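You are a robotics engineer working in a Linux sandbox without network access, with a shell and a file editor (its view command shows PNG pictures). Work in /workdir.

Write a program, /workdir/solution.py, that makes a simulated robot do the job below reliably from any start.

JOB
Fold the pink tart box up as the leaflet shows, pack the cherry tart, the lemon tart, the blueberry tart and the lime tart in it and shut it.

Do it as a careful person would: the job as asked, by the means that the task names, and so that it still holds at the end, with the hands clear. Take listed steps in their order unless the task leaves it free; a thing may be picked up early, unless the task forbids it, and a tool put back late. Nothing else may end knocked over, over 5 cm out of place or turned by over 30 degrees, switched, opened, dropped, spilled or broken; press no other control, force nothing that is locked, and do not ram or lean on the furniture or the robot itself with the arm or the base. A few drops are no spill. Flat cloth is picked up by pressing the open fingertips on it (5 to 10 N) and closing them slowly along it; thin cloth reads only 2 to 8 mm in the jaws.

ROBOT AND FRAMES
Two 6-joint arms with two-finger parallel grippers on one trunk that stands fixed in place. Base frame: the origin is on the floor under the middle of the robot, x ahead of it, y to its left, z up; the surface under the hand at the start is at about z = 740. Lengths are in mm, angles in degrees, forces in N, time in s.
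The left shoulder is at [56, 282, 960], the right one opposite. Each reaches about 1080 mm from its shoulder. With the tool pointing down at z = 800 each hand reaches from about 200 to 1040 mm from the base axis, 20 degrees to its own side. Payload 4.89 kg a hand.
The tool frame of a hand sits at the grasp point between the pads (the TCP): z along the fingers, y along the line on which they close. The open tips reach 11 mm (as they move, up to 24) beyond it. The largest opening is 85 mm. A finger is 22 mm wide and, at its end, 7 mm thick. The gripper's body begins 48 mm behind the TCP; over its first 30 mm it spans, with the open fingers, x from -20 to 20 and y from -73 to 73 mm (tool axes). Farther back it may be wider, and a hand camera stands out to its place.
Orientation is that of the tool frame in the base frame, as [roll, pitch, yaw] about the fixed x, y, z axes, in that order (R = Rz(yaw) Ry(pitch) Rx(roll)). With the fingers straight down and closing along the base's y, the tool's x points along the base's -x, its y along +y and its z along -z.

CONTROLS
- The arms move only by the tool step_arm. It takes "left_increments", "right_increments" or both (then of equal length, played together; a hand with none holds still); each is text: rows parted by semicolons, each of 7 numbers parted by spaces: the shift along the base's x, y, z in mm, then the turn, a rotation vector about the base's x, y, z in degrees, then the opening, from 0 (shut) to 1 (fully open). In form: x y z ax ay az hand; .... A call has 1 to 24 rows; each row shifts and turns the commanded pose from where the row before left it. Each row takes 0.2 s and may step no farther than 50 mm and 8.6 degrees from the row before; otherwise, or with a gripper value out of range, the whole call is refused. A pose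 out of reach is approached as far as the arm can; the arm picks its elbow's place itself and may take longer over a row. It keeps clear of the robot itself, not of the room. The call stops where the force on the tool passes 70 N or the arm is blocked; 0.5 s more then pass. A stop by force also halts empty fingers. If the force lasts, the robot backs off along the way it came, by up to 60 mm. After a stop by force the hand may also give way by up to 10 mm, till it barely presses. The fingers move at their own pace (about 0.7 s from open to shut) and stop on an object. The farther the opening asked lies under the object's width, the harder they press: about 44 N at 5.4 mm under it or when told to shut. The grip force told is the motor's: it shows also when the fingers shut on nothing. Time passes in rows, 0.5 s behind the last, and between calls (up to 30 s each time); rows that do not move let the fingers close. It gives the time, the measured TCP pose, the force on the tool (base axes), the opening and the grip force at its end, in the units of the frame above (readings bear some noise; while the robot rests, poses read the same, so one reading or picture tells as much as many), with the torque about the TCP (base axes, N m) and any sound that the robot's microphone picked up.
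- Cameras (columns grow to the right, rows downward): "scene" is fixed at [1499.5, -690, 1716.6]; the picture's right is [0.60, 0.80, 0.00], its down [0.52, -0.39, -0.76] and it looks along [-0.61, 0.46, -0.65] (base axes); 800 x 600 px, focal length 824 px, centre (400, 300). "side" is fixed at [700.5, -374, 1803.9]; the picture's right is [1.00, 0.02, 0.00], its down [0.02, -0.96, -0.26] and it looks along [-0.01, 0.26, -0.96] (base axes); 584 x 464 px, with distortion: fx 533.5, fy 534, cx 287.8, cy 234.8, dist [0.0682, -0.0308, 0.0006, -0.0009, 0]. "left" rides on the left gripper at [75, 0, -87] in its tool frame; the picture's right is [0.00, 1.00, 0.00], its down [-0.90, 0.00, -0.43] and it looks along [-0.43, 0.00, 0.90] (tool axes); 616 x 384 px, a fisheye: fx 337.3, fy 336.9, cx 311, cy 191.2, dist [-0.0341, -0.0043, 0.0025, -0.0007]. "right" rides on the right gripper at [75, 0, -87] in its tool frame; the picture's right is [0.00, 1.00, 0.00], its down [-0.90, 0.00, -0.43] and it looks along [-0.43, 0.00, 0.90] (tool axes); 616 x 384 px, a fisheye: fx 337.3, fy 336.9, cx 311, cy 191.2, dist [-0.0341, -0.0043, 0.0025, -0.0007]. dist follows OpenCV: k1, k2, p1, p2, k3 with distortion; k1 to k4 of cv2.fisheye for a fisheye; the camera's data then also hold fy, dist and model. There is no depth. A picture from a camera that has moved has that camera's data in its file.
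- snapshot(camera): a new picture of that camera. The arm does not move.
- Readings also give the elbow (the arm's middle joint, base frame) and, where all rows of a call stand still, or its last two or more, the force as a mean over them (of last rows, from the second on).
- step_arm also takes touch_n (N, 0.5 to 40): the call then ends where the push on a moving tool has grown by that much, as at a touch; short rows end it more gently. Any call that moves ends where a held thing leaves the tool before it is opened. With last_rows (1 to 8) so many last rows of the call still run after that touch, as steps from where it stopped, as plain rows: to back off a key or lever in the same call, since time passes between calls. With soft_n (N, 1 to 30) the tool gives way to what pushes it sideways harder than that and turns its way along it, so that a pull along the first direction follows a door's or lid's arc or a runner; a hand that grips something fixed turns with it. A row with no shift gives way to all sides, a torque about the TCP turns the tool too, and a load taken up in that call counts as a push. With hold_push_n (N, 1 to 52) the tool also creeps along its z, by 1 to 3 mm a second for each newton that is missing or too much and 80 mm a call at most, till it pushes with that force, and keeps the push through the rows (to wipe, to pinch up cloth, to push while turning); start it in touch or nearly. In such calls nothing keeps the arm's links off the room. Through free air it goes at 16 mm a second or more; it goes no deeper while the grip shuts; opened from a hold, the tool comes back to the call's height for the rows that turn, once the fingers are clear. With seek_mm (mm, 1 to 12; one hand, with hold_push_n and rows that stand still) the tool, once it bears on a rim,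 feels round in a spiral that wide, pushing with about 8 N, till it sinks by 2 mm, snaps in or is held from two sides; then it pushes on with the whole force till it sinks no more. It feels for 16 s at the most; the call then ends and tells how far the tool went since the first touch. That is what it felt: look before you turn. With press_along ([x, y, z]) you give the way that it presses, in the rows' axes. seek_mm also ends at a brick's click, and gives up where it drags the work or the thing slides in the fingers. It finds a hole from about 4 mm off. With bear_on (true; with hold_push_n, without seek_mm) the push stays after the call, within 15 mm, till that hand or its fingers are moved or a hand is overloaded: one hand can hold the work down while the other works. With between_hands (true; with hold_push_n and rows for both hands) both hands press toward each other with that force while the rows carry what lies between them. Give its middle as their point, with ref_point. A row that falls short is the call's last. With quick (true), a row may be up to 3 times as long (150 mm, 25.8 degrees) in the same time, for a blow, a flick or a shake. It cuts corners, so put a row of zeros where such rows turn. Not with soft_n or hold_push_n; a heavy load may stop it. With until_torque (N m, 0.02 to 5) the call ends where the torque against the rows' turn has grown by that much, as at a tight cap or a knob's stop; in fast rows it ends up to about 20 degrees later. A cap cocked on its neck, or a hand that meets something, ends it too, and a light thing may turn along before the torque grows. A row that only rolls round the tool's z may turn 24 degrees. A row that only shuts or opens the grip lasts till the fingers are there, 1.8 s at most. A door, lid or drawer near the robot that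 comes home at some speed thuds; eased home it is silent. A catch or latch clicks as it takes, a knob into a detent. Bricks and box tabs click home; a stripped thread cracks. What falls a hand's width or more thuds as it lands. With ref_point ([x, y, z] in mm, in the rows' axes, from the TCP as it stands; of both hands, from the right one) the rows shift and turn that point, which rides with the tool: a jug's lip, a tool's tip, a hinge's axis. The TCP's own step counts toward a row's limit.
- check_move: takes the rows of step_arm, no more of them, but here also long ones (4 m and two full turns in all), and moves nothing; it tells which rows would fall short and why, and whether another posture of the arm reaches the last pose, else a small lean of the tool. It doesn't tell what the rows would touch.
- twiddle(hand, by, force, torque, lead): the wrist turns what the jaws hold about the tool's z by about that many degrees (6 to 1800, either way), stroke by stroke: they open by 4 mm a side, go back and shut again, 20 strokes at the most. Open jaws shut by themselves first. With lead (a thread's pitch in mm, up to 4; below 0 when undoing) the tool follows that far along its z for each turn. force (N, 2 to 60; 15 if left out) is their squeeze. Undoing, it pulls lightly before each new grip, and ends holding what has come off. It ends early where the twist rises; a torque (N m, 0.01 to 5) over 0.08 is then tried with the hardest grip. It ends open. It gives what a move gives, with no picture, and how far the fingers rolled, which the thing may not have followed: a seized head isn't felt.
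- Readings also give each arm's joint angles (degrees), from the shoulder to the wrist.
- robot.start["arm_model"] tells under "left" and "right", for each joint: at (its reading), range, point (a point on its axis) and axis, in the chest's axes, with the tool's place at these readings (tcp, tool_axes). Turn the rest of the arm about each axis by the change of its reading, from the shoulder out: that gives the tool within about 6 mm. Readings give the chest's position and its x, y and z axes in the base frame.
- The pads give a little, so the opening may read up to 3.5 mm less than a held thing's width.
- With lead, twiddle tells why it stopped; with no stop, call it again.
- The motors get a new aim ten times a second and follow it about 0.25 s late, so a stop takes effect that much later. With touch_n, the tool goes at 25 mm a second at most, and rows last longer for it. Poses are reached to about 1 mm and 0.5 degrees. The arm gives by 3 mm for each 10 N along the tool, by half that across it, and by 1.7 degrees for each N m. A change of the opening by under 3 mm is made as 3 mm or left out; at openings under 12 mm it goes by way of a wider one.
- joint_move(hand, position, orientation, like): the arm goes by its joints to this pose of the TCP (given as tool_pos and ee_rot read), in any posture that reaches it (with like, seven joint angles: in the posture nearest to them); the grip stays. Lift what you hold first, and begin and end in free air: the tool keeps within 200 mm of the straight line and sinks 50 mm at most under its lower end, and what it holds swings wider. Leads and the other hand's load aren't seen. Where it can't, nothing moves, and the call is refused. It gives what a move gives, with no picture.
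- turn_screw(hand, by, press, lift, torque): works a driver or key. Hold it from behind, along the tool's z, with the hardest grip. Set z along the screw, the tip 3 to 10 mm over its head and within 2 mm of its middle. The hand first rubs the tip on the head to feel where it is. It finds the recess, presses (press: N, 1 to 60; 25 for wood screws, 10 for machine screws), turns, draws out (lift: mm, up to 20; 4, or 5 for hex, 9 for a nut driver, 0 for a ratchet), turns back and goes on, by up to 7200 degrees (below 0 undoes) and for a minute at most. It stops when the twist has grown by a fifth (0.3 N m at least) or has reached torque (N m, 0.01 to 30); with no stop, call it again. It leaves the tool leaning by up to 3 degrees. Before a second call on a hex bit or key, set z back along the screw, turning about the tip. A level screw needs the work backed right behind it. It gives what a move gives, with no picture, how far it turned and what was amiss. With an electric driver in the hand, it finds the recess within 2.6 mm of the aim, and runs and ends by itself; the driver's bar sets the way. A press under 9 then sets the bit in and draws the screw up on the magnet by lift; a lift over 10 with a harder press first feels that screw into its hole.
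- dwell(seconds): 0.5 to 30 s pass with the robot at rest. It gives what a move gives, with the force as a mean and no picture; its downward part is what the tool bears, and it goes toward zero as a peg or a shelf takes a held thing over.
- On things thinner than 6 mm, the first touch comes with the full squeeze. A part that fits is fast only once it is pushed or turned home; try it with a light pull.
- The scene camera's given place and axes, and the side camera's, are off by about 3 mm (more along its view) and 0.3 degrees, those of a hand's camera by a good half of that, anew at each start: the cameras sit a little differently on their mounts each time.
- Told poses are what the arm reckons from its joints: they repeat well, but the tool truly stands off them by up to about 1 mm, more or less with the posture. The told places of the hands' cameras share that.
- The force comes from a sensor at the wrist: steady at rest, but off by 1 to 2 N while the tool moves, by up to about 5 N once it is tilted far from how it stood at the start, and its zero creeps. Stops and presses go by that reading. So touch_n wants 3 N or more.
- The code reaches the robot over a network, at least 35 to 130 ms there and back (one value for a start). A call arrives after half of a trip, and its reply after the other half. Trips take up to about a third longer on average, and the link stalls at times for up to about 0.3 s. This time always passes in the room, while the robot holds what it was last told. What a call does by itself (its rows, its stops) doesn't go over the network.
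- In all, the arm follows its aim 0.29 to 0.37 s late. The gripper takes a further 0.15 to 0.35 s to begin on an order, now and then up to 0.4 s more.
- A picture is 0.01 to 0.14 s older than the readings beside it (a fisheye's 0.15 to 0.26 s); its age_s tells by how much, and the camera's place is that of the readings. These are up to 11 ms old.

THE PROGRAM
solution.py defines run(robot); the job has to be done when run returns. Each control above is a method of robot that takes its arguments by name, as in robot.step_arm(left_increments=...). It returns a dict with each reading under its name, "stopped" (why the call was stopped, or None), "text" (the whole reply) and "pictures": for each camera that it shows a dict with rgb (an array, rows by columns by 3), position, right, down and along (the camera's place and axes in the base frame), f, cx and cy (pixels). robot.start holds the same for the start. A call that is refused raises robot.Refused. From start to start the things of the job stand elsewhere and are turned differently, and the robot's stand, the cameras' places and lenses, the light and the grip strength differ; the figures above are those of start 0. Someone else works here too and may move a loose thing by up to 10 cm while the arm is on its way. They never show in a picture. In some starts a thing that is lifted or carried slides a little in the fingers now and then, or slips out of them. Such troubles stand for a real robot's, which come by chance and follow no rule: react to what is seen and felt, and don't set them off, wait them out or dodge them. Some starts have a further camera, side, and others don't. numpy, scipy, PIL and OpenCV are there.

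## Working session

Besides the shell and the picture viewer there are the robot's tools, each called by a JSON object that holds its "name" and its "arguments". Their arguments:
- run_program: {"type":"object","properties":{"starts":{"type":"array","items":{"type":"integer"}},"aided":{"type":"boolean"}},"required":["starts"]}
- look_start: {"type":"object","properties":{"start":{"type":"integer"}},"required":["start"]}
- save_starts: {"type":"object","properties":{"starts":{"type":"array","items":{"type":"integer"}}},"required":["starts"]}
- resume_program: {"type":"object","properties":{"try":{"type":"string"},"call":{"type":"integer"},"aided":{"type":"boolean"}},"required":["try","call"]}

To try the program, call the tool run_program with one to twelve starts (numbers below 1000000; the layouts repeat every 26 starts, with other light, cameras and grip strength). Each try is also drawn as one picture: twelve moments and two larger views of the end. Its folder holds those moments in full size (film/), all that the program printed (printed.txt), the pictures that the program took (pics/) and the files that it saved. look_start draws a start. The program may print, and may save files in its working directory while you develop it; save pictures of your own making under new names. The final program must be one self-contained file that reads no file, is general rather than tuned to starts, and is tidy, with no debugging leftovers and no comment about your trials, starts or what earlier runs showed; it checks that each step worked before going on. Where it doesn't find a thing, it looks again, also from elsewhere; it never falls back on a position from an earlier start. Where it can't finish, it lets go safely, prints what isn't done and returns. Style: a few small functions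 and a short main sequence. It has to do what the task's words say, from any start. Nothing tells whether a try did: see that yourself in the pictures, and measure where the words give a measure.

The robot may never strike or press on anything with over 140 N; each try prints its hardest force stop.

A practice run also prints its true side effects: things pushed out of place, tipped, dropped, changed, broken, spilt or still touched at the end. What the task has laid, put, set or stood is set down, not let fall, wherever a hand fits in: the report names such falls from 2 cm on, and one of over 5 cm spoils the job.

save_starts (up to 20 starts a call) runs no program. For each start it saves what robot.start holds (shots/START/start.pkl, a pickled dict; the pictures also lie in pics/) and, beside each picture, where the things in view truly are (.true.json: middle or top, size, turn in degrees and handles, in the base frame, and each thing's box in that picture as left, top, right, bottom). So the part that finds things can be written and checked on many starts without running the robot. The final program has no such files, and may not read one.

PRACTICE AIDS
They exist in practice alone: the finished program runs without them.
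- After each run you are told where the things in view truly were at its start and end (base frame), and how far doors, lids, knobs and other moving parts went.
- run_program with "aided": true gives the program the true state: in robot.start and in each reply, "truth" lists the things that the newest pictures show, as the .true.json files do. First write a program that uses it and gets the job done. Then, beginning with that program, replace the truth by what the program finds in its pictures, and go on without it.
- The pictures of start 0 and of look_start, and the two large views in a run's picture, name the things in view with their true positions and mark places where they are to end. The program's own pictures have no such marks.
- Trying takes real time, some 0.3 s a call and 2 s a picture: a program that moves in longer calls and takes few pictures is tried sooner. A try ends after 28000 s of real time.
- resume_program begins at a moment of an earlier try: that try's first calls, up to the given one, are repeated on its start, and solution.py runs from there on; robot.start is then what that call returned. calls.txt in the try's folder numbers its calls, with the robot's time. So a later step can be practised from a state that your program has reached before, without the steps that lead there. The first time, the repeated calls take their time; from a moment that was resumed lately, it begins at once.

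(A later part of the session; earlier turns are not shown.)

View /workdir/pics/m1.png

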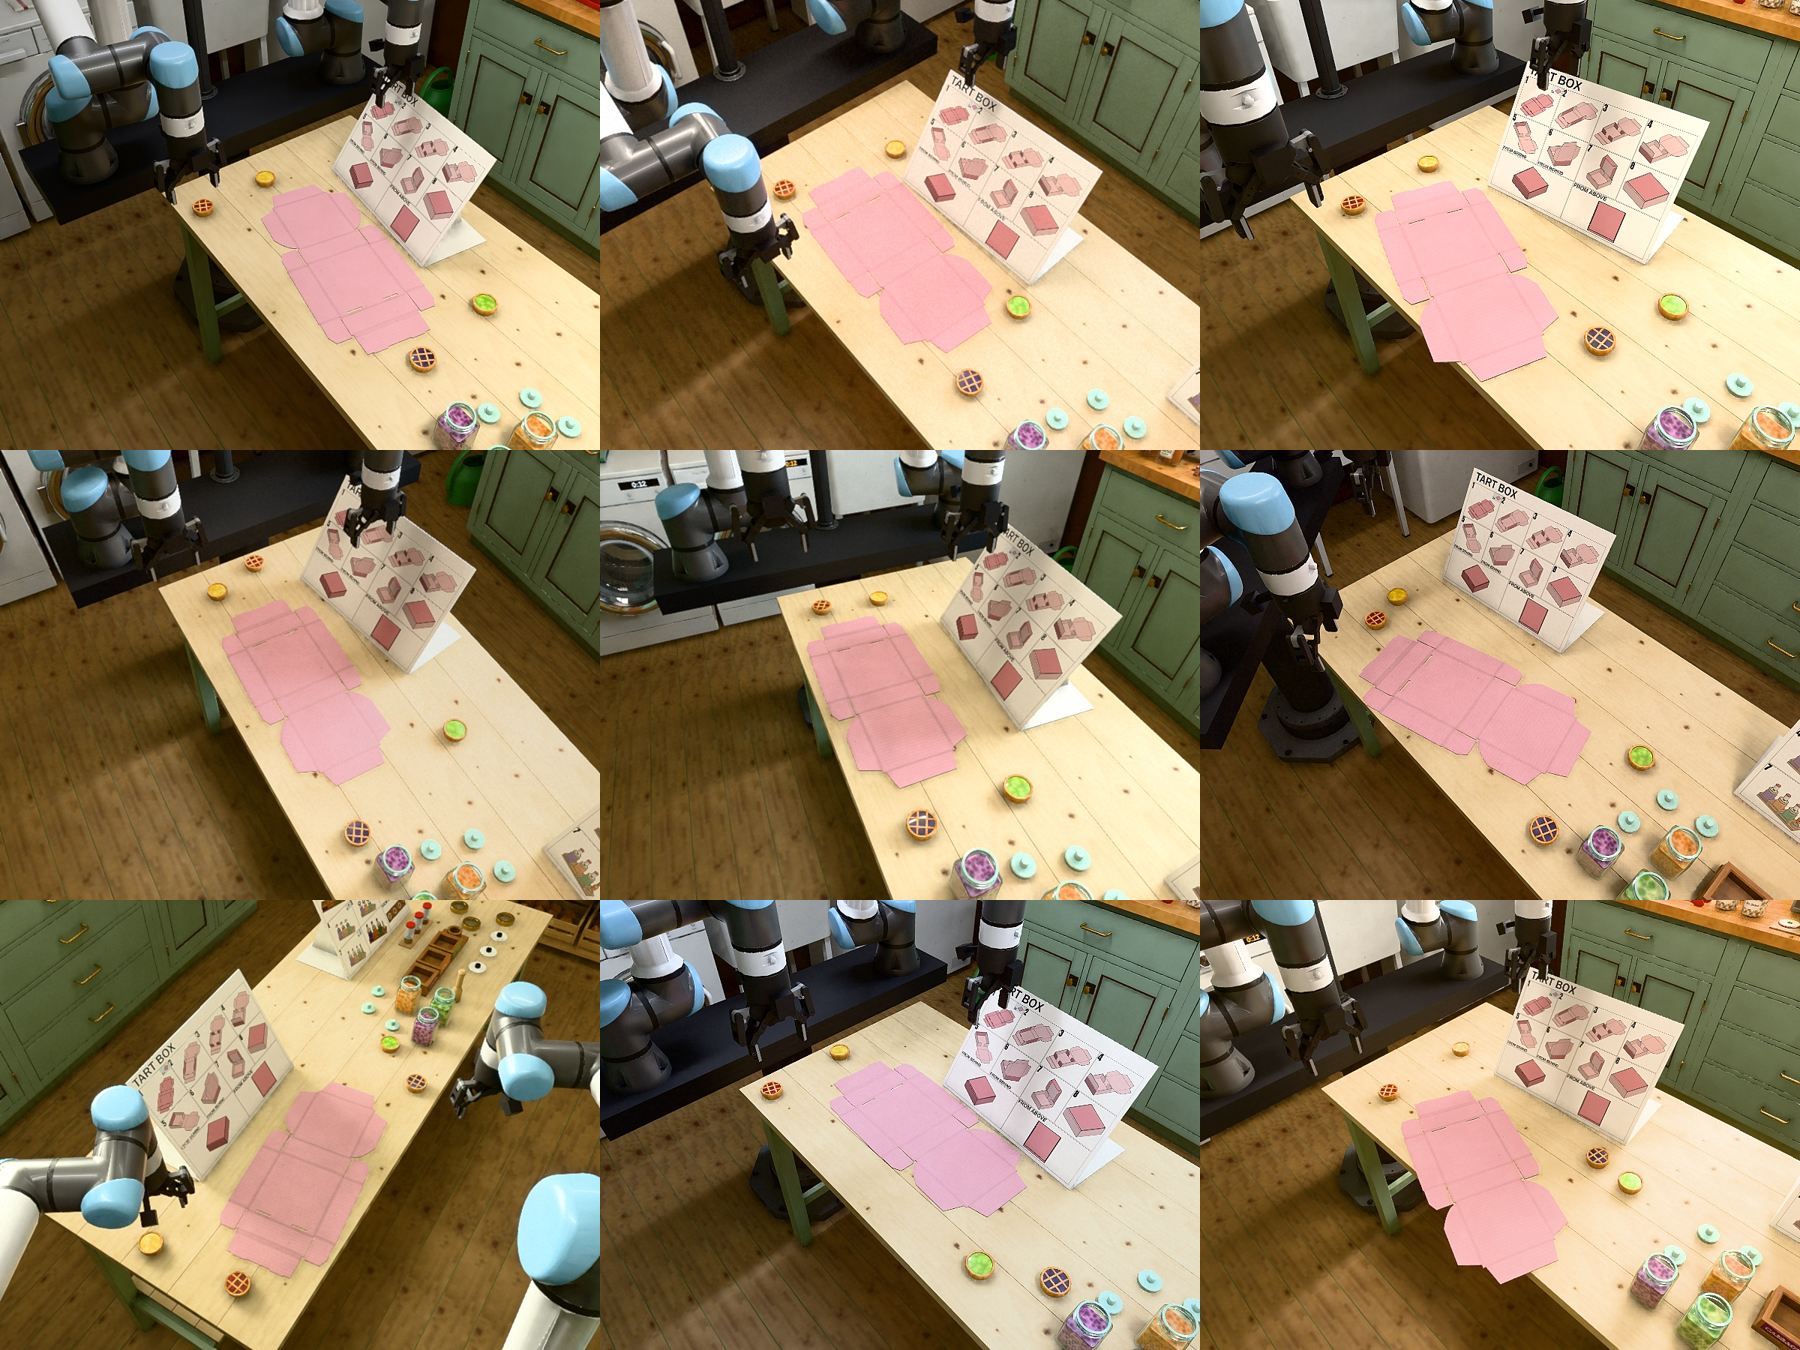

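View /workdir/pics/m2.png

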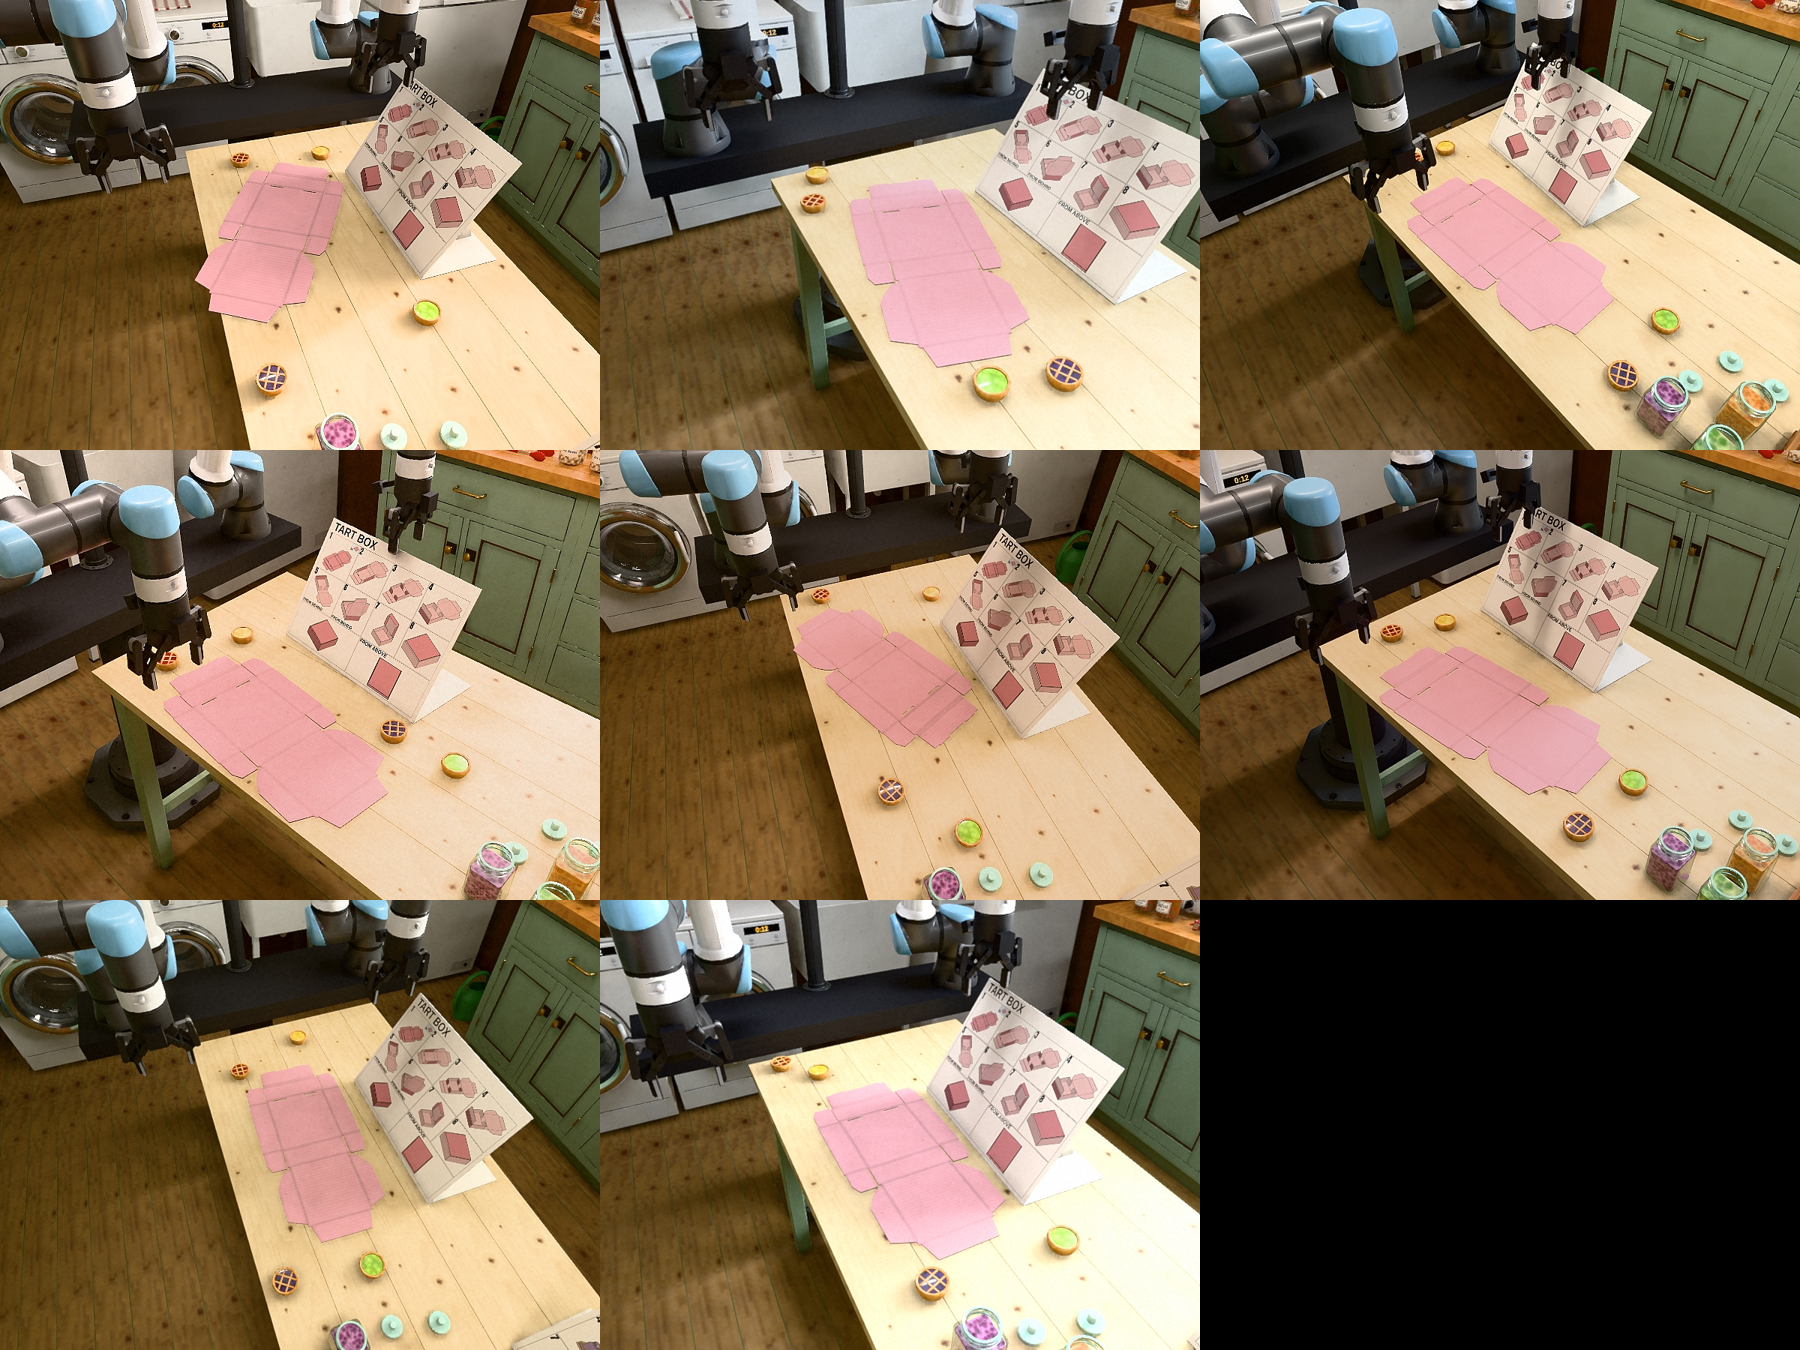

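```bash
cd /workdir; cat > solution.py <<'E'
import numpy as np, pickle, json
from scipy.spatial.transform import Rotation as Rot
def pose(r,h): return np.array(r[h+'_tool_pos'],float), Rot.from_euler('xyz',r[h+'_ee_rot'],degrees=True)
def frame(z,y):
    z=np.array(z,float); z/=np.linalg.norm(z); y=np.array(y,float); y-=z*(y@z); y/=np.linalg.norm(y)
    return Rot.from_matrix(np.c_[np.cross(y,z),y,z])
def run(robot):
    S={'r':robot.start}
    def go(h,p,R,o=1,**k):
        p0,R0=pose(S['r'],h)
        d=np.array(p)-p0; w=(R*R0.inv()).as_rotvec(degrees=True)
        n=int(max(1,np.ceil(np.linalg.norm(d)/40),np.ceil(np.linalg.norm(w)/8)))
        row=' '.join('%.3f'%v for v in [*(d/n),*(w/n),o])
        while n>0:
            m=min(n,24); n-=m
            S['r']=robot.step_arm(**{h+'_increments':';'.join([row]*m)},**k)
        print(S['r']['text']); print(list(S['r'].keys()), list(S['r'].get('pictures',{})))
    pics=[]
    def snap(c):
        r=robot.snapshot(camera=c); pics.append(r['pictures'][c]); print(r['text'], list(r.keys()))
        if 'truth' in r: print(json.dumps(r['truth']))
    D=frame([0,0,-1],[0,1,0])
    go('left',[350,450,1100],D)
    # leaflet
    R=frame([0,0.9,-0.2],[-1,0,0])
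    for x,z,y in [(560,900,110),(770,900,110),(770,830,50),(560,830,50),(665,900,0)]:
        go('right',[x,y,z],frame([0,0.9,-0.25],[1,0,0])); snap('right')
    go('right',[600,-100,1000],D)
    for x,y in [(520,30),(640,0),(760,-30),(900,-70)]:
        go('right',[x,y,860],D); snap('right')
    snap('side'); snap('scene')
    pickle.dump(pics,open('pics.pkl','wb'))
E
```

```text
(no output)
```

{"name": "run_program", "arguments": {"starts": [0], "aided": true}}

```text
start 0: the program ran to its end; ended at 25 s after 22 calls; force stops 0; side effects: none; picture: runs/003_start0/film.png
truly, at the start (base frame, mm): pink tart box middle [637.0, 1.0, 741.0], turned -105.0 degrees; cherry tart middle [314.0, -185.0, 750.0], turned 106.0 degrees; pink tart box inside top [639.0, 0.0, 743.0], turned -105.0 degrees; lemon tart middle [431.0, -176.0, 750.0], turned -176.0 degrees; blueberry tart middle [1084.0, 146.0, 750.0], turned -41.0 degrees; lime tart middle [950.0, 133.0, 750.0], turned 46.0 degrees; box leaflet middle [665.0, 276.0, 873.0], turned -2.0 degrees; pink tart box left front ear middle [556.0, 133.0, 741.0], turned to -0.0 degrees (shut 90.0, open 0.0); pink tart box left side middle [665.0, 104.0, 741.0], turned to -0.0 degrees (shut 90.0, open 0.0); pink tart box right front ear middle [501.0, -74.0, 741.0], turned to -0.0 degrees (shut 90.0, open 0.0); pink tart box right side middle [609.0, -103.0, 741.0], turned to -0.0 degrees (shut 90.0, open 0.0); pink tart box inner wall middle [473.0, 45.0, 741.0], turned to -0.0 degrees (shut 90.0, open 0.0); pink tart box wall top middle [501.0, 37.0, 741.0], turned to -0.0 degrees (shut 90.0, open 0.0); pink tart box front wall middle [529.0, 30.0, 741.0], turned to -0.0 degrees (shut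 90.0, open 0.0); pink tart box right back ear middle [717.0, -131.0, 741.0], turned to 0.0 degrees (shut 90.0, open 0.0); pink tart box left back ear middle [773.0, 75.0, 741.0], turned to 0.0 degrees (shut 90.0, open 0.0)
truly, at the end (base frame, mm): pink tart box middle [637.0, 1.0, 741.0], turned -105.0 degrees; cherry tart middle [314.0, -185.0, 750.0], turned 106.0 degrees; pink tart box inside top [639.0, 0.0, 743.0], turned -105.0 degrees; lemon tart middle [431.0, -176.0, 750.0], turned -176.0 degrees; blueberry tart middle [1084.0, 146.0, 750.0], turned -41.0 degrees; lime tart middle [950.0, 133.0, 750.0], turned 46.0 degrees; pink tart box lid flap middle [948.0, -82.0, 741.0], turned to 0.0 degrees (shut 90.0, open 0.0); pink tart box lid middle [849.0, -56.0, 741.0], turned to 0.0 degrees (shut 90.0, open 0.0); pink tart box right lid wing middle [827.0, -150.0, 741.0], turned to 0.0 degrees (shut 90.0, open 0.0); pink tart box left lid wing middle [877.0, 37.0, 741.0], turned to 0.0 degrees (shut 90.0, open 0.0); pink tart box back wall middle [745.0, -28.0, 741.0], turned to -0.0 degrees (shut 90.0, open 0.0); pink tart box right back ear middle [717.0, -131.0, 741.0], turned to 0.0 degrees (shut 90.0, open 0.0); pink tart box left back ear middle [773.0, 75.0, 741.0], turned to 0.0 degrees (shut 90.0, open 0.0); pickled cabbage jar middle [1195.0, -120.0, 789.0], turned 0.0 degrees; pink tart box right side middle [609.0, -103.0, 741.0], turned to -0.0 degrees (shut 90.0, open 0.0); pink tart box left side middle [665.0, 104.0, 741.0], turned to -0.0 degrees (shut 90.0, open 0.0)
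truly, parts that move: pink tart box left front ear turns from 90 (shut) to 0 (open) degrees: -0 at the start, -0 to -0 on the way, -0 at the end; pink tart box left side turns from 90 (shut) to 0 (open) degrees: -0 at the start, -0 to -0 on the way, -0 at the end; pink tart box right front ear turns from 90 (shut) to 0 (open) degrees: -0 at the start, -0 to -0 on the way, -0 at the end; pink tart box right side turns from 90 (shut) to 0 (open) degrees: -0 at the start, -0 to -0 on the way, -0 at the end; pink tart box inner wall turns from 90 (shut) to 0 (open) degrees: -0 at the start, -0 to -0 on the way, -0 at the end; pink tart box wall top turns from 90 (shut) to 0 (open) degrees: -0 at the start, -0 to -0 on the way, -0 at the end; pink tart box front wall turns from 90 (shut) to 0 (open) degrees: -0 at the start, -0 to -0 on the way, -0 at the end; pink tart box right back ear turns from 90 (shut) to 0 (open) degrees: 0 at the start, 0 to 0 on the way, 0 at the end
.0, 743.0], "size": [136.0, 136.0], "yaw": -105.0}, {"name": "lemon tart", "centre": [431.0, -176.0, 750.0], "size": [55.0, 55.0, 21.0], "yaw": -176.0, "tilt": 0, "foot_top_z": [740.0, 761.0]}, {"name": "blueberry tart", "centre": [1084.0, 146.0, 750.0], "size": [55.0, 55.0, 21.0], "yaw": -41.0, "tilt": 0, "foot_top_z": [740.0, 761.0]}, {"name": "lime tart", "centre": [950.0, 133.0, 750.0], "size": [55.0, 55.0, 21.0], "yaw": 46.0, "tilt": 0, "foot_top_z": [740.0, 761.0]}, {"name": "pink tart box lid flap", "centre": [948.0, -82.0, 741.0], "handles": [[961.0, -86.0, 741.0]], "moves": "turns", "axis": [-0.26, -0.97, 0.0], "pivot": [927.0, -77.0, 741.0], "now": 0.0, "shut_open": [90.0, 0.0]}, {"name": "pink tart box lid", "centre": [849.0, -56.0, 741.0], "moves": "turns", "axis": [-0.26, -0.97, 0.0], "pivot":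 [770.0, -35.0, 741.0], "now": 0.0, "shut_open": [90.0, 0.0]}, {"name": "pink tart box right lid wing", "centre": [827.0, -150.0, 741.0], "handles": [[835.0, -168.0, 741.0]], "moves": "turns", "axis": [-0.97, 0.26, 0.0], "pivot": [829.0, -130.0, 741.0], "now": 0.0, "shut_open": [90.0, 0.0]}, {"name": "pink tart box left lid wing", "centre": [877.0, 37.0, 741.0], "handles": [[892.0, 48.0, 741.0]], "moves": "turns", "axis": [0.97, -0.26, 0.0], "pivot": [869.0, 18.0, 741.0], "now": 0.0, "shut_open": [90.0, 0.0]}, {"name": "pink tart box back wall", "centre": [745.0, -28.0, 741.0], "moves": "turns", "axis": [-0.26, -0.97, 0.0], "pivot": [721.0, -22.0, 741.0], "now": -0.0, "shut_open": [90.0, 0.0]}, {"name": "pink tart box right back ear", "centre": [717.0, -131.0, 741.0], "handles": [[740.0, -133.0, 741.0]], "moves": "turns", "axis": [-0.26, -0.97, 0.0], "pivot": [690.0, -125.0, 741.0], "now": 0.0, "shut_open": [90.0, 0.0]}, {"name": "pink tart box left back ear", "centre": [773.0, 75.0, 741.0], "handles": [[791.0, 60.0, 741.0]], "moves": "turns", "axis": [-0.26, -0.97, 0.0], "pivot": [745.0, 83.0, 741.0], "now": 0.0, "shut_open": [90.0, 0.0]}, {"name": "pickled cabbage jar", "centre": [1195.0, -120.0, 789.0], "size": [58.0, 58.0, 98.0], "yaw": 0.0, "tilt": 0, "foot_top_z": [740.0, 838.0]}, {"name": "pink tart box right side", "centre": [609.0, -103.0, 741.0], "moves": "turns", "axis": [-0.97, 0.26, 0.0], "pivot": [616.0, -78.0, 741.0], "now": -0.0, "shut_open": [90.0, 0.0]}, {"name": "pink tart box left side", "centre": [665.0, 104.0, 741.0], "moves": "turns", "axis": [0.97, -0.26, 0.0], "pivot": [658.0, 79.0, 741.0], "now": -0.0, "shut_open": [90.0, 0.0]}]
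```

```bash
cd /workdir; ls runs/003_start0 runs/003_start0/*/; cut -c1-300 runs/003_start0/printed.txt | head -60; cat runs/003_start0/calls.txt | cut -c1-200 | head -8
```

```text
runs/003_start0:
calls.txt
film
film.png
pics
pics.pkl
printed.txt
solution.py

runs/003_start0/film/:
00_0s.png
01_6s.png
02_6s.png
03_11s.png
04_11s.png
05_17s.png
06_17s.png
07_22s.png
08_22s.png
09_25s.png
10_25s.png
11_25s.png

runs/003_start0/pics/:
000_left.json
000_left.png
000_right.json
000_right.png
000_scene.json
000_scene.png
000_side.json
000_side.png
004_right.json
004_right.png
006_right.json
006_right.png
008_right.json
008_right.png
011_right.json
011_right.png
013_right.json
013_right.png
017_right.json
017_right.png
019_right.json
019_right.png
022_right.json
022_right.png
024_right.json
024_right.png
025_side.json
025_side.png
026_scene.json
026_scene.png
t: 2.1
left_tool_pos: [350.2, 449.5, 1099.8]
left_ee_rot: [-179.9, 0.3, -180.0]
left_contact_force: [-0.1, 0.1, 0.2]
left_moment: [0.02, -0.01, -0.01]
left_gripper_width: 85.2
left_finger_force: 0.0
left_joint angles: [-33.4, -33.3, 0.0, 119.4, 86.3, 89.7, -33.4]
left_elbow: [-130.9, 286.2, 1315.1]
right_tool_pos: [509.5, -233.5, 1074.4]
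right_ee_rot: [180.0, 0.0, -180.0]
right_contact_force: [-0.2, 0.3, 0.0]
right_moment: [-0.04, -0.05, 0.0]
right_gripper_width: 85.2
right_finger_force: 0.1
right_joint angles: [6.5, -2.5, 0.0, 102.5, 100.1, 90.0, 6.5]
right_elbow: [41.0, -415.1, 1385.0]
left joints allow a turn about the tool's z of: [140.0, -200.0]
chest position: [0.1, 0.3, 960.0]
chest axes: [[1.0, 0.0001, -0.0001], [-0.0001, 1.0, -0.0001], [0.0001, 0.0001, 1.0]]
['stopped', 'text', 't', 'left_tool_pos', 'left_ee_rot', 'left_contact_force', 'left_moment', 'left_gripper_width', 'left_finger_force', 'left_joint angles', 'left_elbow', 'right_tool_pos', 'right_ee_rot', 'right_contact_force', 'right_moment', 'right_gripper_width', 'right_finger_force', 'right_joi
t: 5.6
left_tool_pos: [349.6, 450.1, 1100.1]
left_ee_rot: [180.0, 0.0, 180.0]
left_contact_force: [0.6, 0.8, 0.2]
left_moment: [-0.09, 0.09, 0.0]
left_gripper_width: 85.2
left_finger_force: 0.1
left_joint angles: [-33.3, -33.2, 0.0, 119.4, 86.2, 90.0, -33.3]
left_elbow: [-130.9, 286.2, 1315.1]
right_tool_pos: [560.2, 109.4, 898.9]
right_ee_rot: [-179.6, -73.9, 89.9]
right_contact_force: [2.5, 1.3, -4.2]
right_moment: [0.5, 0.16, 0.3]
right_gripper_width: 85.2
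right_finger_force: 0.0
right_joint angles: [17.3, 48.2, 0.0, 104.5, 198.0, 23.2, 137.9]
right_elbow: [360.0, -319.2, 1243.2]
right joints allow a turn about the tool's z of: [30.0, -310.0]
chest position: [-0.0, 0.2, 960.0]
chest axes: [[1.0, 0.0, 0.0], [0.0, 1.0, 0.0], [0.0, 0.0, 1.0]]
['stopped', 'text', 't', 'left_tool_pos', 'left_ee_rot', 'left_contact_force', 'left_moment', 'left_gripper_width', 'left_finger_force', 'left_joint angles', 'left_elbow', 'right_tool_pos', 'right_ee_rot', 'right_contact_force', 'right_moment', 'right_gripper_width', 'right_finger_force', 'right_joi
taken ['stopped', 'text', 'taken', 'truth', 'pictures']
[{"name": "pink tart box", "centre": [637.0, 1.0, 741.0], "size": [163.0, 173.0, 3.0], "yaw": -105.0, "tilt": 0, "foot_top_z": [740.0, 743.0]}, {"name": "cherry tart", "centre": [314.0, -185.0, 750.0], "size": [55.0, 55.0, 21.0], "yaw": 106.0, "tilt": 0, "foot_top_z": [740.0, 761.0]}, {"name": "pink
t: 7.7
left_tool_pos: [349.9, 449.9, 1099.9]
left_ee_rot: [180.0, 0.0, 180.0]
left_contact_force: [0.1, 0.4, 0.0]
left_moment: [-0.03, 0.02, 0.0]
left_gripper_width: 85.2
left_finger_force: 0.0
left_joint angles: [-33.2, -33.2, 0.0, 119.4, 86.2, 90.0, -33.3]
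left_elbow: [-131.0, 287.0, 1316.1]
right_tool_pos: [769.4, 109.8, 900.6]
right_ee_rot: [178.8, -74.9, 91.2]
right_contact_force: [2.3, 1.4, -4.6]
right_moment: [0.55, 0.16, 0.26]
right_gripper_width: 85.2
right_finger_force: 0.1
right_joint angles: [12.6, 63.1, 0.0, 66.9, 169.0, 19.5, 130.4]
1 2.1 s step_arm
2 5.6 s step_arm
3 5.8 s snapshot
4 7.7 s step_arm
5 7.9 s snapshot
6 9.2 s step_arm
7 9.4 s snapshot
8 11.4 s step_arm
```

View /workdir/runs/003_start0/film.png

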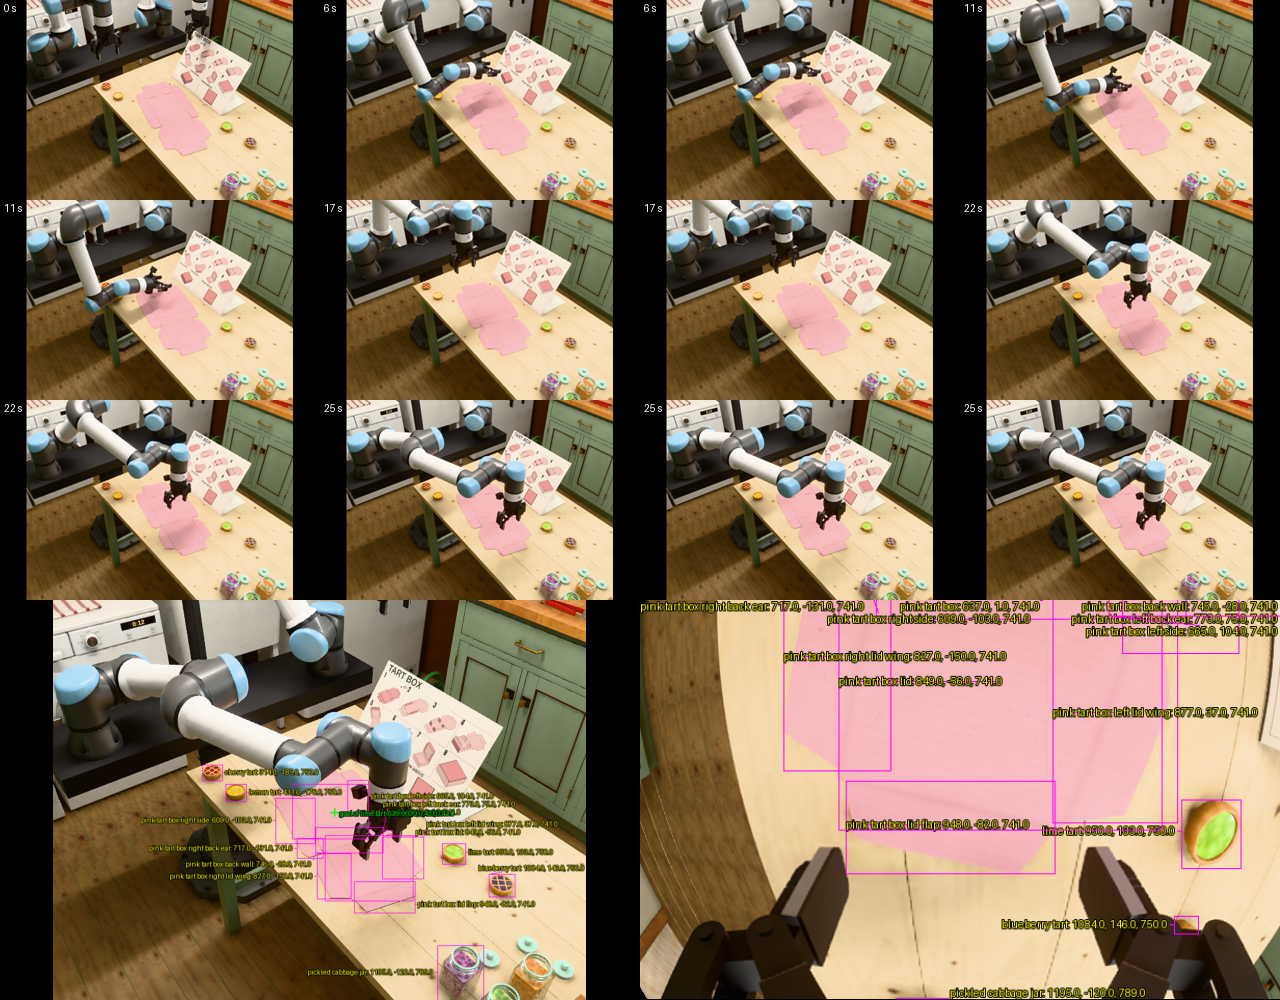

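```bash
cd /workdir; python3 -c "
from PIL import Image
W=Image.new('RGB',(1848,1152))
for i,n in enumerate(['004','006','011','008']):
    W.paste(Image.open(f'runs/003_start0/pics/{n}_right.png').resize((924,576),Image.LANCZOS),((i%2)*924,(i//2)*576))
W.save('pics/a.png')
"
```

```text
(no output)
```

View /workdir/pics/a.png

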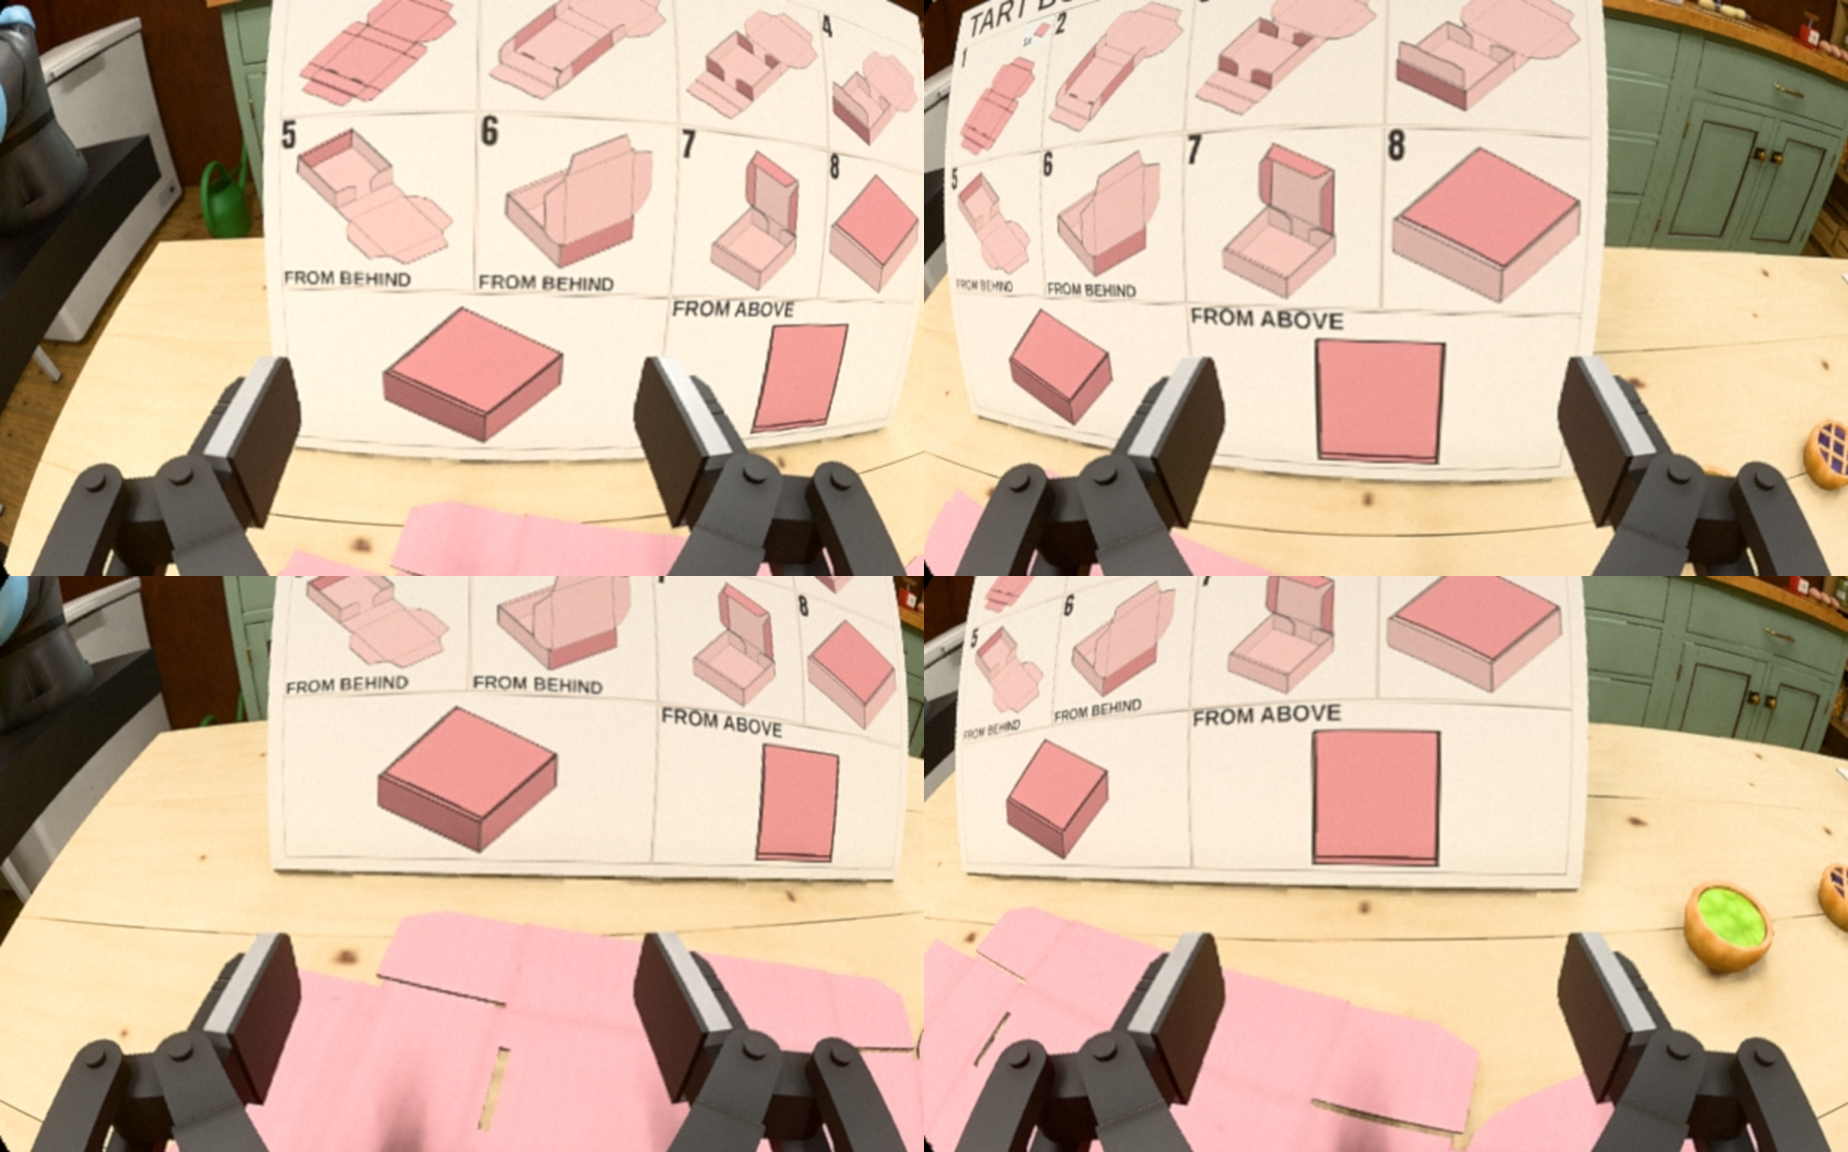

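```bash
cd /workdir; cat > cam.py <<'E'
import numpy as np, cv2
def project(c,P):
    P=np.asarray(P,float)-np.array(c['position'])
    x,y,z=P@np.array(c['right']),P@np.array(c['down']),P@np.array(c['along'])
    m=c.get('model'); k=c.get('dist')
    if m=='fisheye':
        r=np.hypot(x,y)+1e-9; t=np.arctan2(r,z); td=t*(1+k[0]*t**2+k[1]*t**4+k[2]*t**6+k[3]*t**8)
        a,b=x/r*td,y/r*td
    else:
        a,b=x/z,y/z
        if m=='radial':
            r2=a*a+b*b; s=1+k[0]*r2+k[1]*r2**2+k[4]*r2**3
            a,b=a*s+2*k[2]*a*b+k[3]*(r2+2*a*a), b*s+k[2]*(r2+2*b*b)+2*k[3]*a*b
    return np.stack([c['f']*a+c['cx'],c.get('fy',c['f'])*b+c['cy']],-1)
def ortho(c,o,ang,ur,vr,z,s):
    u=np.arange(ur[0],ur[1],1/s); v=np.arange(vr[1],vr[0],-1/s)
    U,V=np.meshgrid(u,v); ca,sa=np.cos(np.radians(ang)),np.sin(np.radians(ang))
    P=np.stack([o[0]+U*ca-V*sa,o[1]+U*sa+V*ca,U*0+z],-1)
    q=project(c,P).astype(np.float32)-0.5
    return cv2.remap(c['rgb'],q[...,0],q[...,1],cv2.INTER_CUBIC)
E
python3 -c "
from cam import *
import pickle
from PIL import Image
p=pickle.load(open('runs/003_start0/pics.pkl','rb'))
ims=[]
for i,ur in [(5,(-220,-60)),(6,(-100,60)),(7,(20,180)),(8,(170,370))]:
    s=3
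    im=ortho(p[i],(637,1),-15,ur,(-150,150),742,s).copy()
    for u in range(ur[0]//20*20+20,ur[1],20):
        cv2.line(im,((u-ur[0])*s,0),((u-ur[0])*s,10),(0,0,0)); cv2.putText(im,str(u),((u-ur[0])*s-12,22),0,0.4,(0,0,0))
        for v in range(-140,150,20): cv2.circle(im,((u-ur[0])*s,(150-v)*s),1,(0,0,255))
    for v in range(-140,150,20): cv2.putText(im,str(v),(0,(150-v)*s+4),0,0.4,(0,0,0))
    ims.append(im)
Image.fromarray(np.hstack(ims)).save('pics/a.png')
"
```

```text
(no output)
```

View /workdir/pics/a.png

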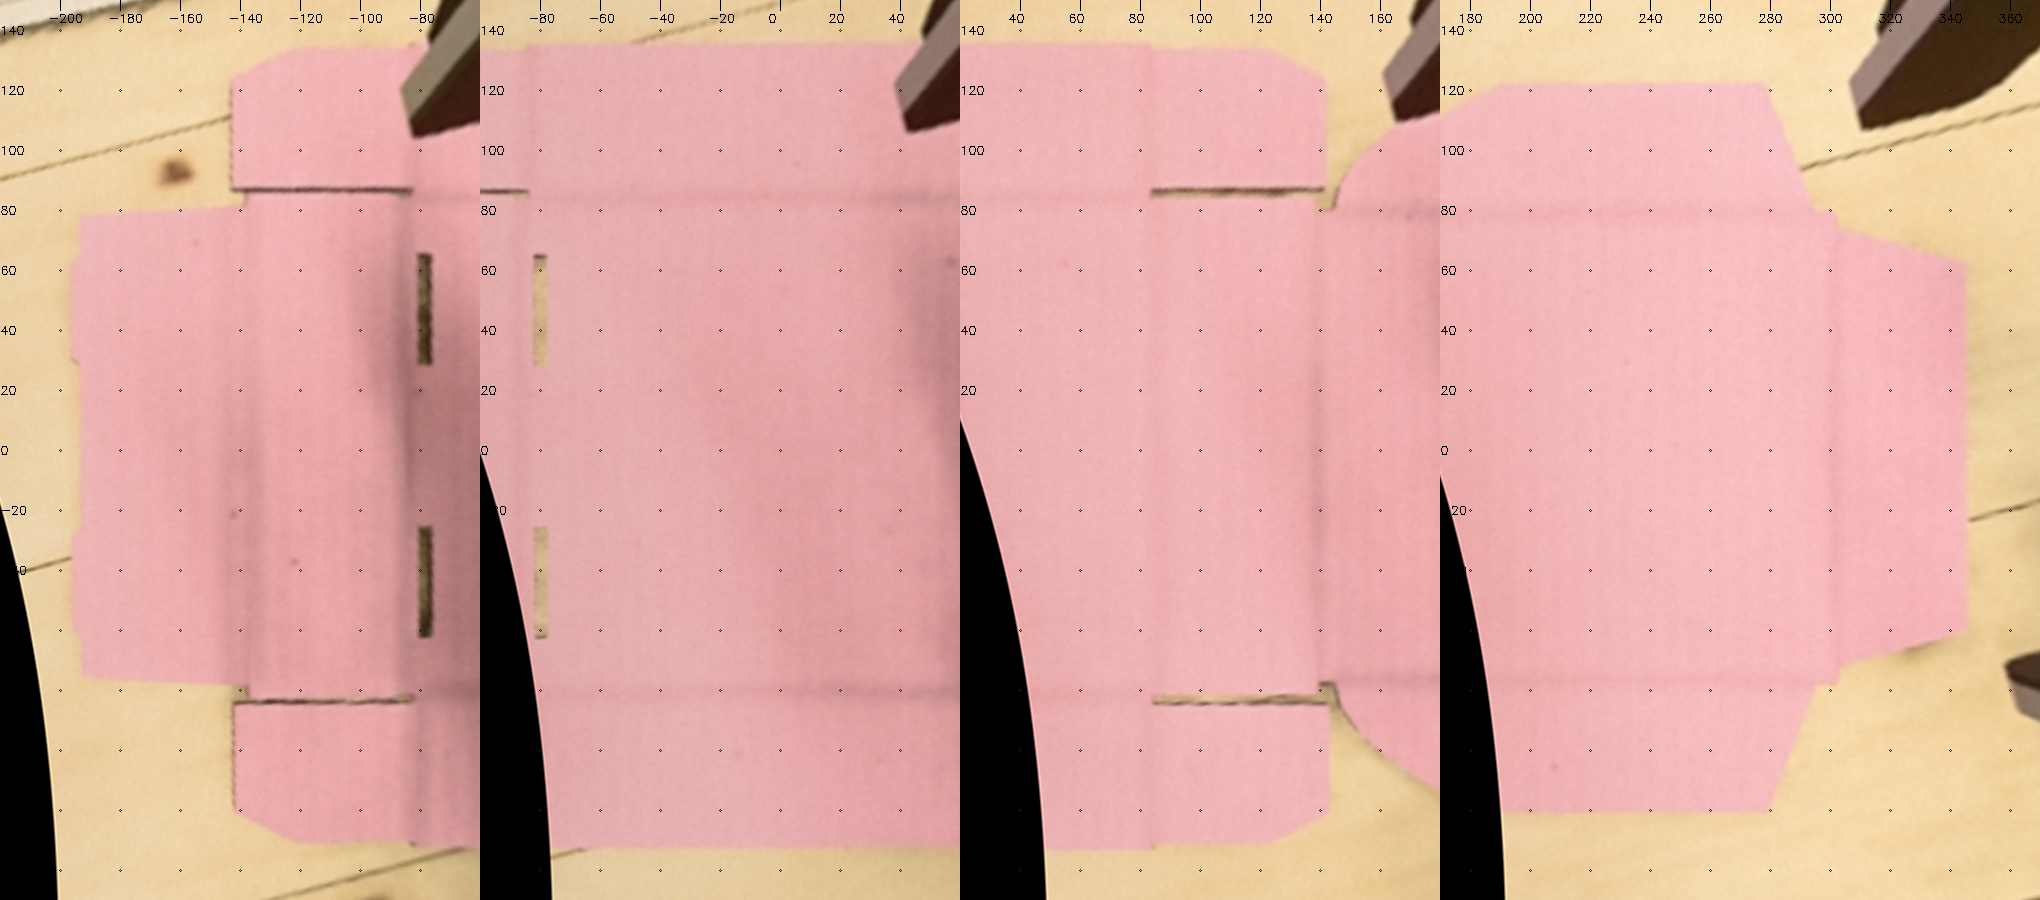

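```bash
cd /workdir; pip list 2>/dev/null | head -30; cat > devlib.py <<'E'
import numpy as np, pickle, json
from scipy.spatial.transform import Rotation as Rot
A=lambda *a: np.array(a,float)
sin=lambda a: np.sin(np.radians(a)); cos=lambda a: np.cos(np.radians(a))
def pose(r,h): return np.array(r[h+'_tool_pos'],float), Rot.from_euler('xyz',r[h+'_ee_rot'],degrees=True)
def frame(z,x):
    z=np.array(z,float); z/=np.linalg.norm(z); x=np.array(x,float); x-=z*(x@z); x/=np.linalg.norm(x)
    return Rot.from_matrix(np.c_[x,np.cross(z,x),z])
def tipz(w): return 11+np.sqrt(57.5**2-(w/2-5.7)**2)-44
class Dev:
    def __init__(s,robot):
        s.robot=robot; s.r=robot.start; s.log=open('log.txt','w'); s.pics=[]; s.n=0
        s.cmd={h:[*pose(s.r,h),min(85,s.r[h+'_gripper_width'])] for h in('left','right')}
        s.T={}; s.upd(s.r); s.setbox()
    def P(s,*a): print(*a,file=s.log,flush=True)
    def upd(s,r):
        s.fresh=set()
        for t in r.get('truth',[]):
            n=t['name'].replace('pink tart box','').strip() or 'box'; s.T[n]=t; s.fresh.add(n)
    def setbox(s):
        b=s.T['box']; s.o=A(b['centre'][0],b['centre'][1],740); s.B=Rot.from_euler('z',b['yaw']+90,degrees=True)
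    def W(s,tip,R,w):
        R=s.B*R; return s.o+s.B.apply(tip)-R.apply([0,0,tipz(w)]),R,w
    def tip(s,h):
        p,R=pose(s.r,h); return s.B.inv().apply(p+R.apply([0,0,tipz(s.r[h+'_gripper_width'])])-s.o)
    def rows(s,h,wps,step):
        out=[]
        for p,R,w in wps:
            p0,R0,w0=s.cmd[h]
            d=p-p0; a=(R*R0.inv()).as_rotvec(degrees=True)
            n=int(max(1,np.ceil(np.linalg.norm(d)/step),np.ceil(np.linalg.norm(a)/8)))
            for i in range(n): out.append([*(d/n),*(a/n),(w0+(w-w0)*(i+1)/n)/85])
            s.cmd[h]=[p,R,w]
        return out
    def go(s,tag='',step=35,world=False,left=None,right=None,**k):
        rs={h:s.rows(h,[(np.array(x[0],float),x[1],x[2]) if world else s.W(*x) for x in w],step) for h,w in(('left',left),('right',right)) if w}
        n=max(map(len,rs.values()))
        for h in rs: rs[h]+=[[0]*6+[rs[h][-1][6]]]*(n-len(rs[h]))
        for i in range(0,n,24):
            s.r=s.robot.step_arm(**{h+'_increments':';'.join(' '.join('%.4f'%v for v in r) for r in rs[h][i:i+24]) for h in rs},**k); s.n+=1
            if s.r['stopped']:
                for h in rs: s.cmd[h][:2]=pose(s.r,h)
                break
        s.upd(s.r); s.report(tag,rs)
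        return s.r['stopped']
    def dwell(s,t=0.5,tag='dwell',hs=('left','right')):
        s.r=s.robot.dwell(seconds=t); s.n+=1; s.upd(s.r); s.report(tag,hs)
    def report(s,tag,hs):
        ab=lambda n:''.join(x[0] for x in n.split())
        b=s.T['box']
        s.P(s.n,tag,*[f"{h[0]}:{s.tip(h).round(1).tolist()} w{s.r[h+'_gripper_width']} F{s.B.inv().apply(s.r[h+'_contact_force']).round(1).tolist()}" for h in hs],
            '| box',s.B.inv().apply(A(*b['centre'])-s.o).round().tolist(),b['yaw'],b['tilt'],' '.join(f"{ab(n)}={t['now']:.0f}" for n,t in s.T.items() if 'now' in t and n in s.fresh and abs(t['now'])>0.5),s.r['stopped'] or '',
            *[l for l in s.r['text'].split('\n') if not l.startswith(('t:','left_','right_','chest','left joints','right joints'))])
    def snap(s,c):
        r=s.robot.snapshot(camera=c); s.n+=1; s.pics.append(r['pictures'][c]); s.upd(r); pickle.dump(s.pics,open('pics.pkl','wb'))
E
cat > exp.py <<'E'
def run(robot):
    d=Dev(robot)
    RL=frame([0.2,-0.1,-1],[0,1,0]); RR=frame([0,0,-1],[0,-1,0])
    d.go('above',left=[([0,60,280],RL,0),([0,60,15],RL,0)],right=[([0,-155,250],RR,0),([0,-155,15],RR,0)])
    d.dwell()
    d.go('touchL',left=[([0,60,-5],RL,0)],step=1,touch_n=4); d.dwell()
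    d.go('press',left=[(d.tip('left')-[0,0,3],RL,0)],step=1); d.dwell()
    d.go('touchR',right=[([0,-155,-5],RR,0)],step=1,touch_n=4); d.dwell()
    z=d.tip('right')[2]
    d.go('up',right=[([0,-155,z+0.8],RR,0)]); d.dwell()
    for v in (-148,-146,-145,-144,-143.5,-143):
        d.go('in',right=[([0,v,z+0.8],RR,0)])
    for a in (5,10,20,30,45,60):
        d.go('arc%d'%a,right=[([0,-81.3-11-50.7*cos(a),z+0.8+48*sin(a)],RR,0)],step=3)
    d.snap('scene'); d.snap('right')
    for a in (75,90):
        d.go('arc%d'%a,right=[([0,-81.3-11-50.7*cos(a),40],RR,0)],step=3)
    d.dwell(1)
    d.go('back',right=[([0,-160,40],RR,0)],step=5); d.dwell(2); d.dwell(10)
    d.snap('scene')
E
cat devlib.py exp.py > solution.py
```

```text
(no output)
```

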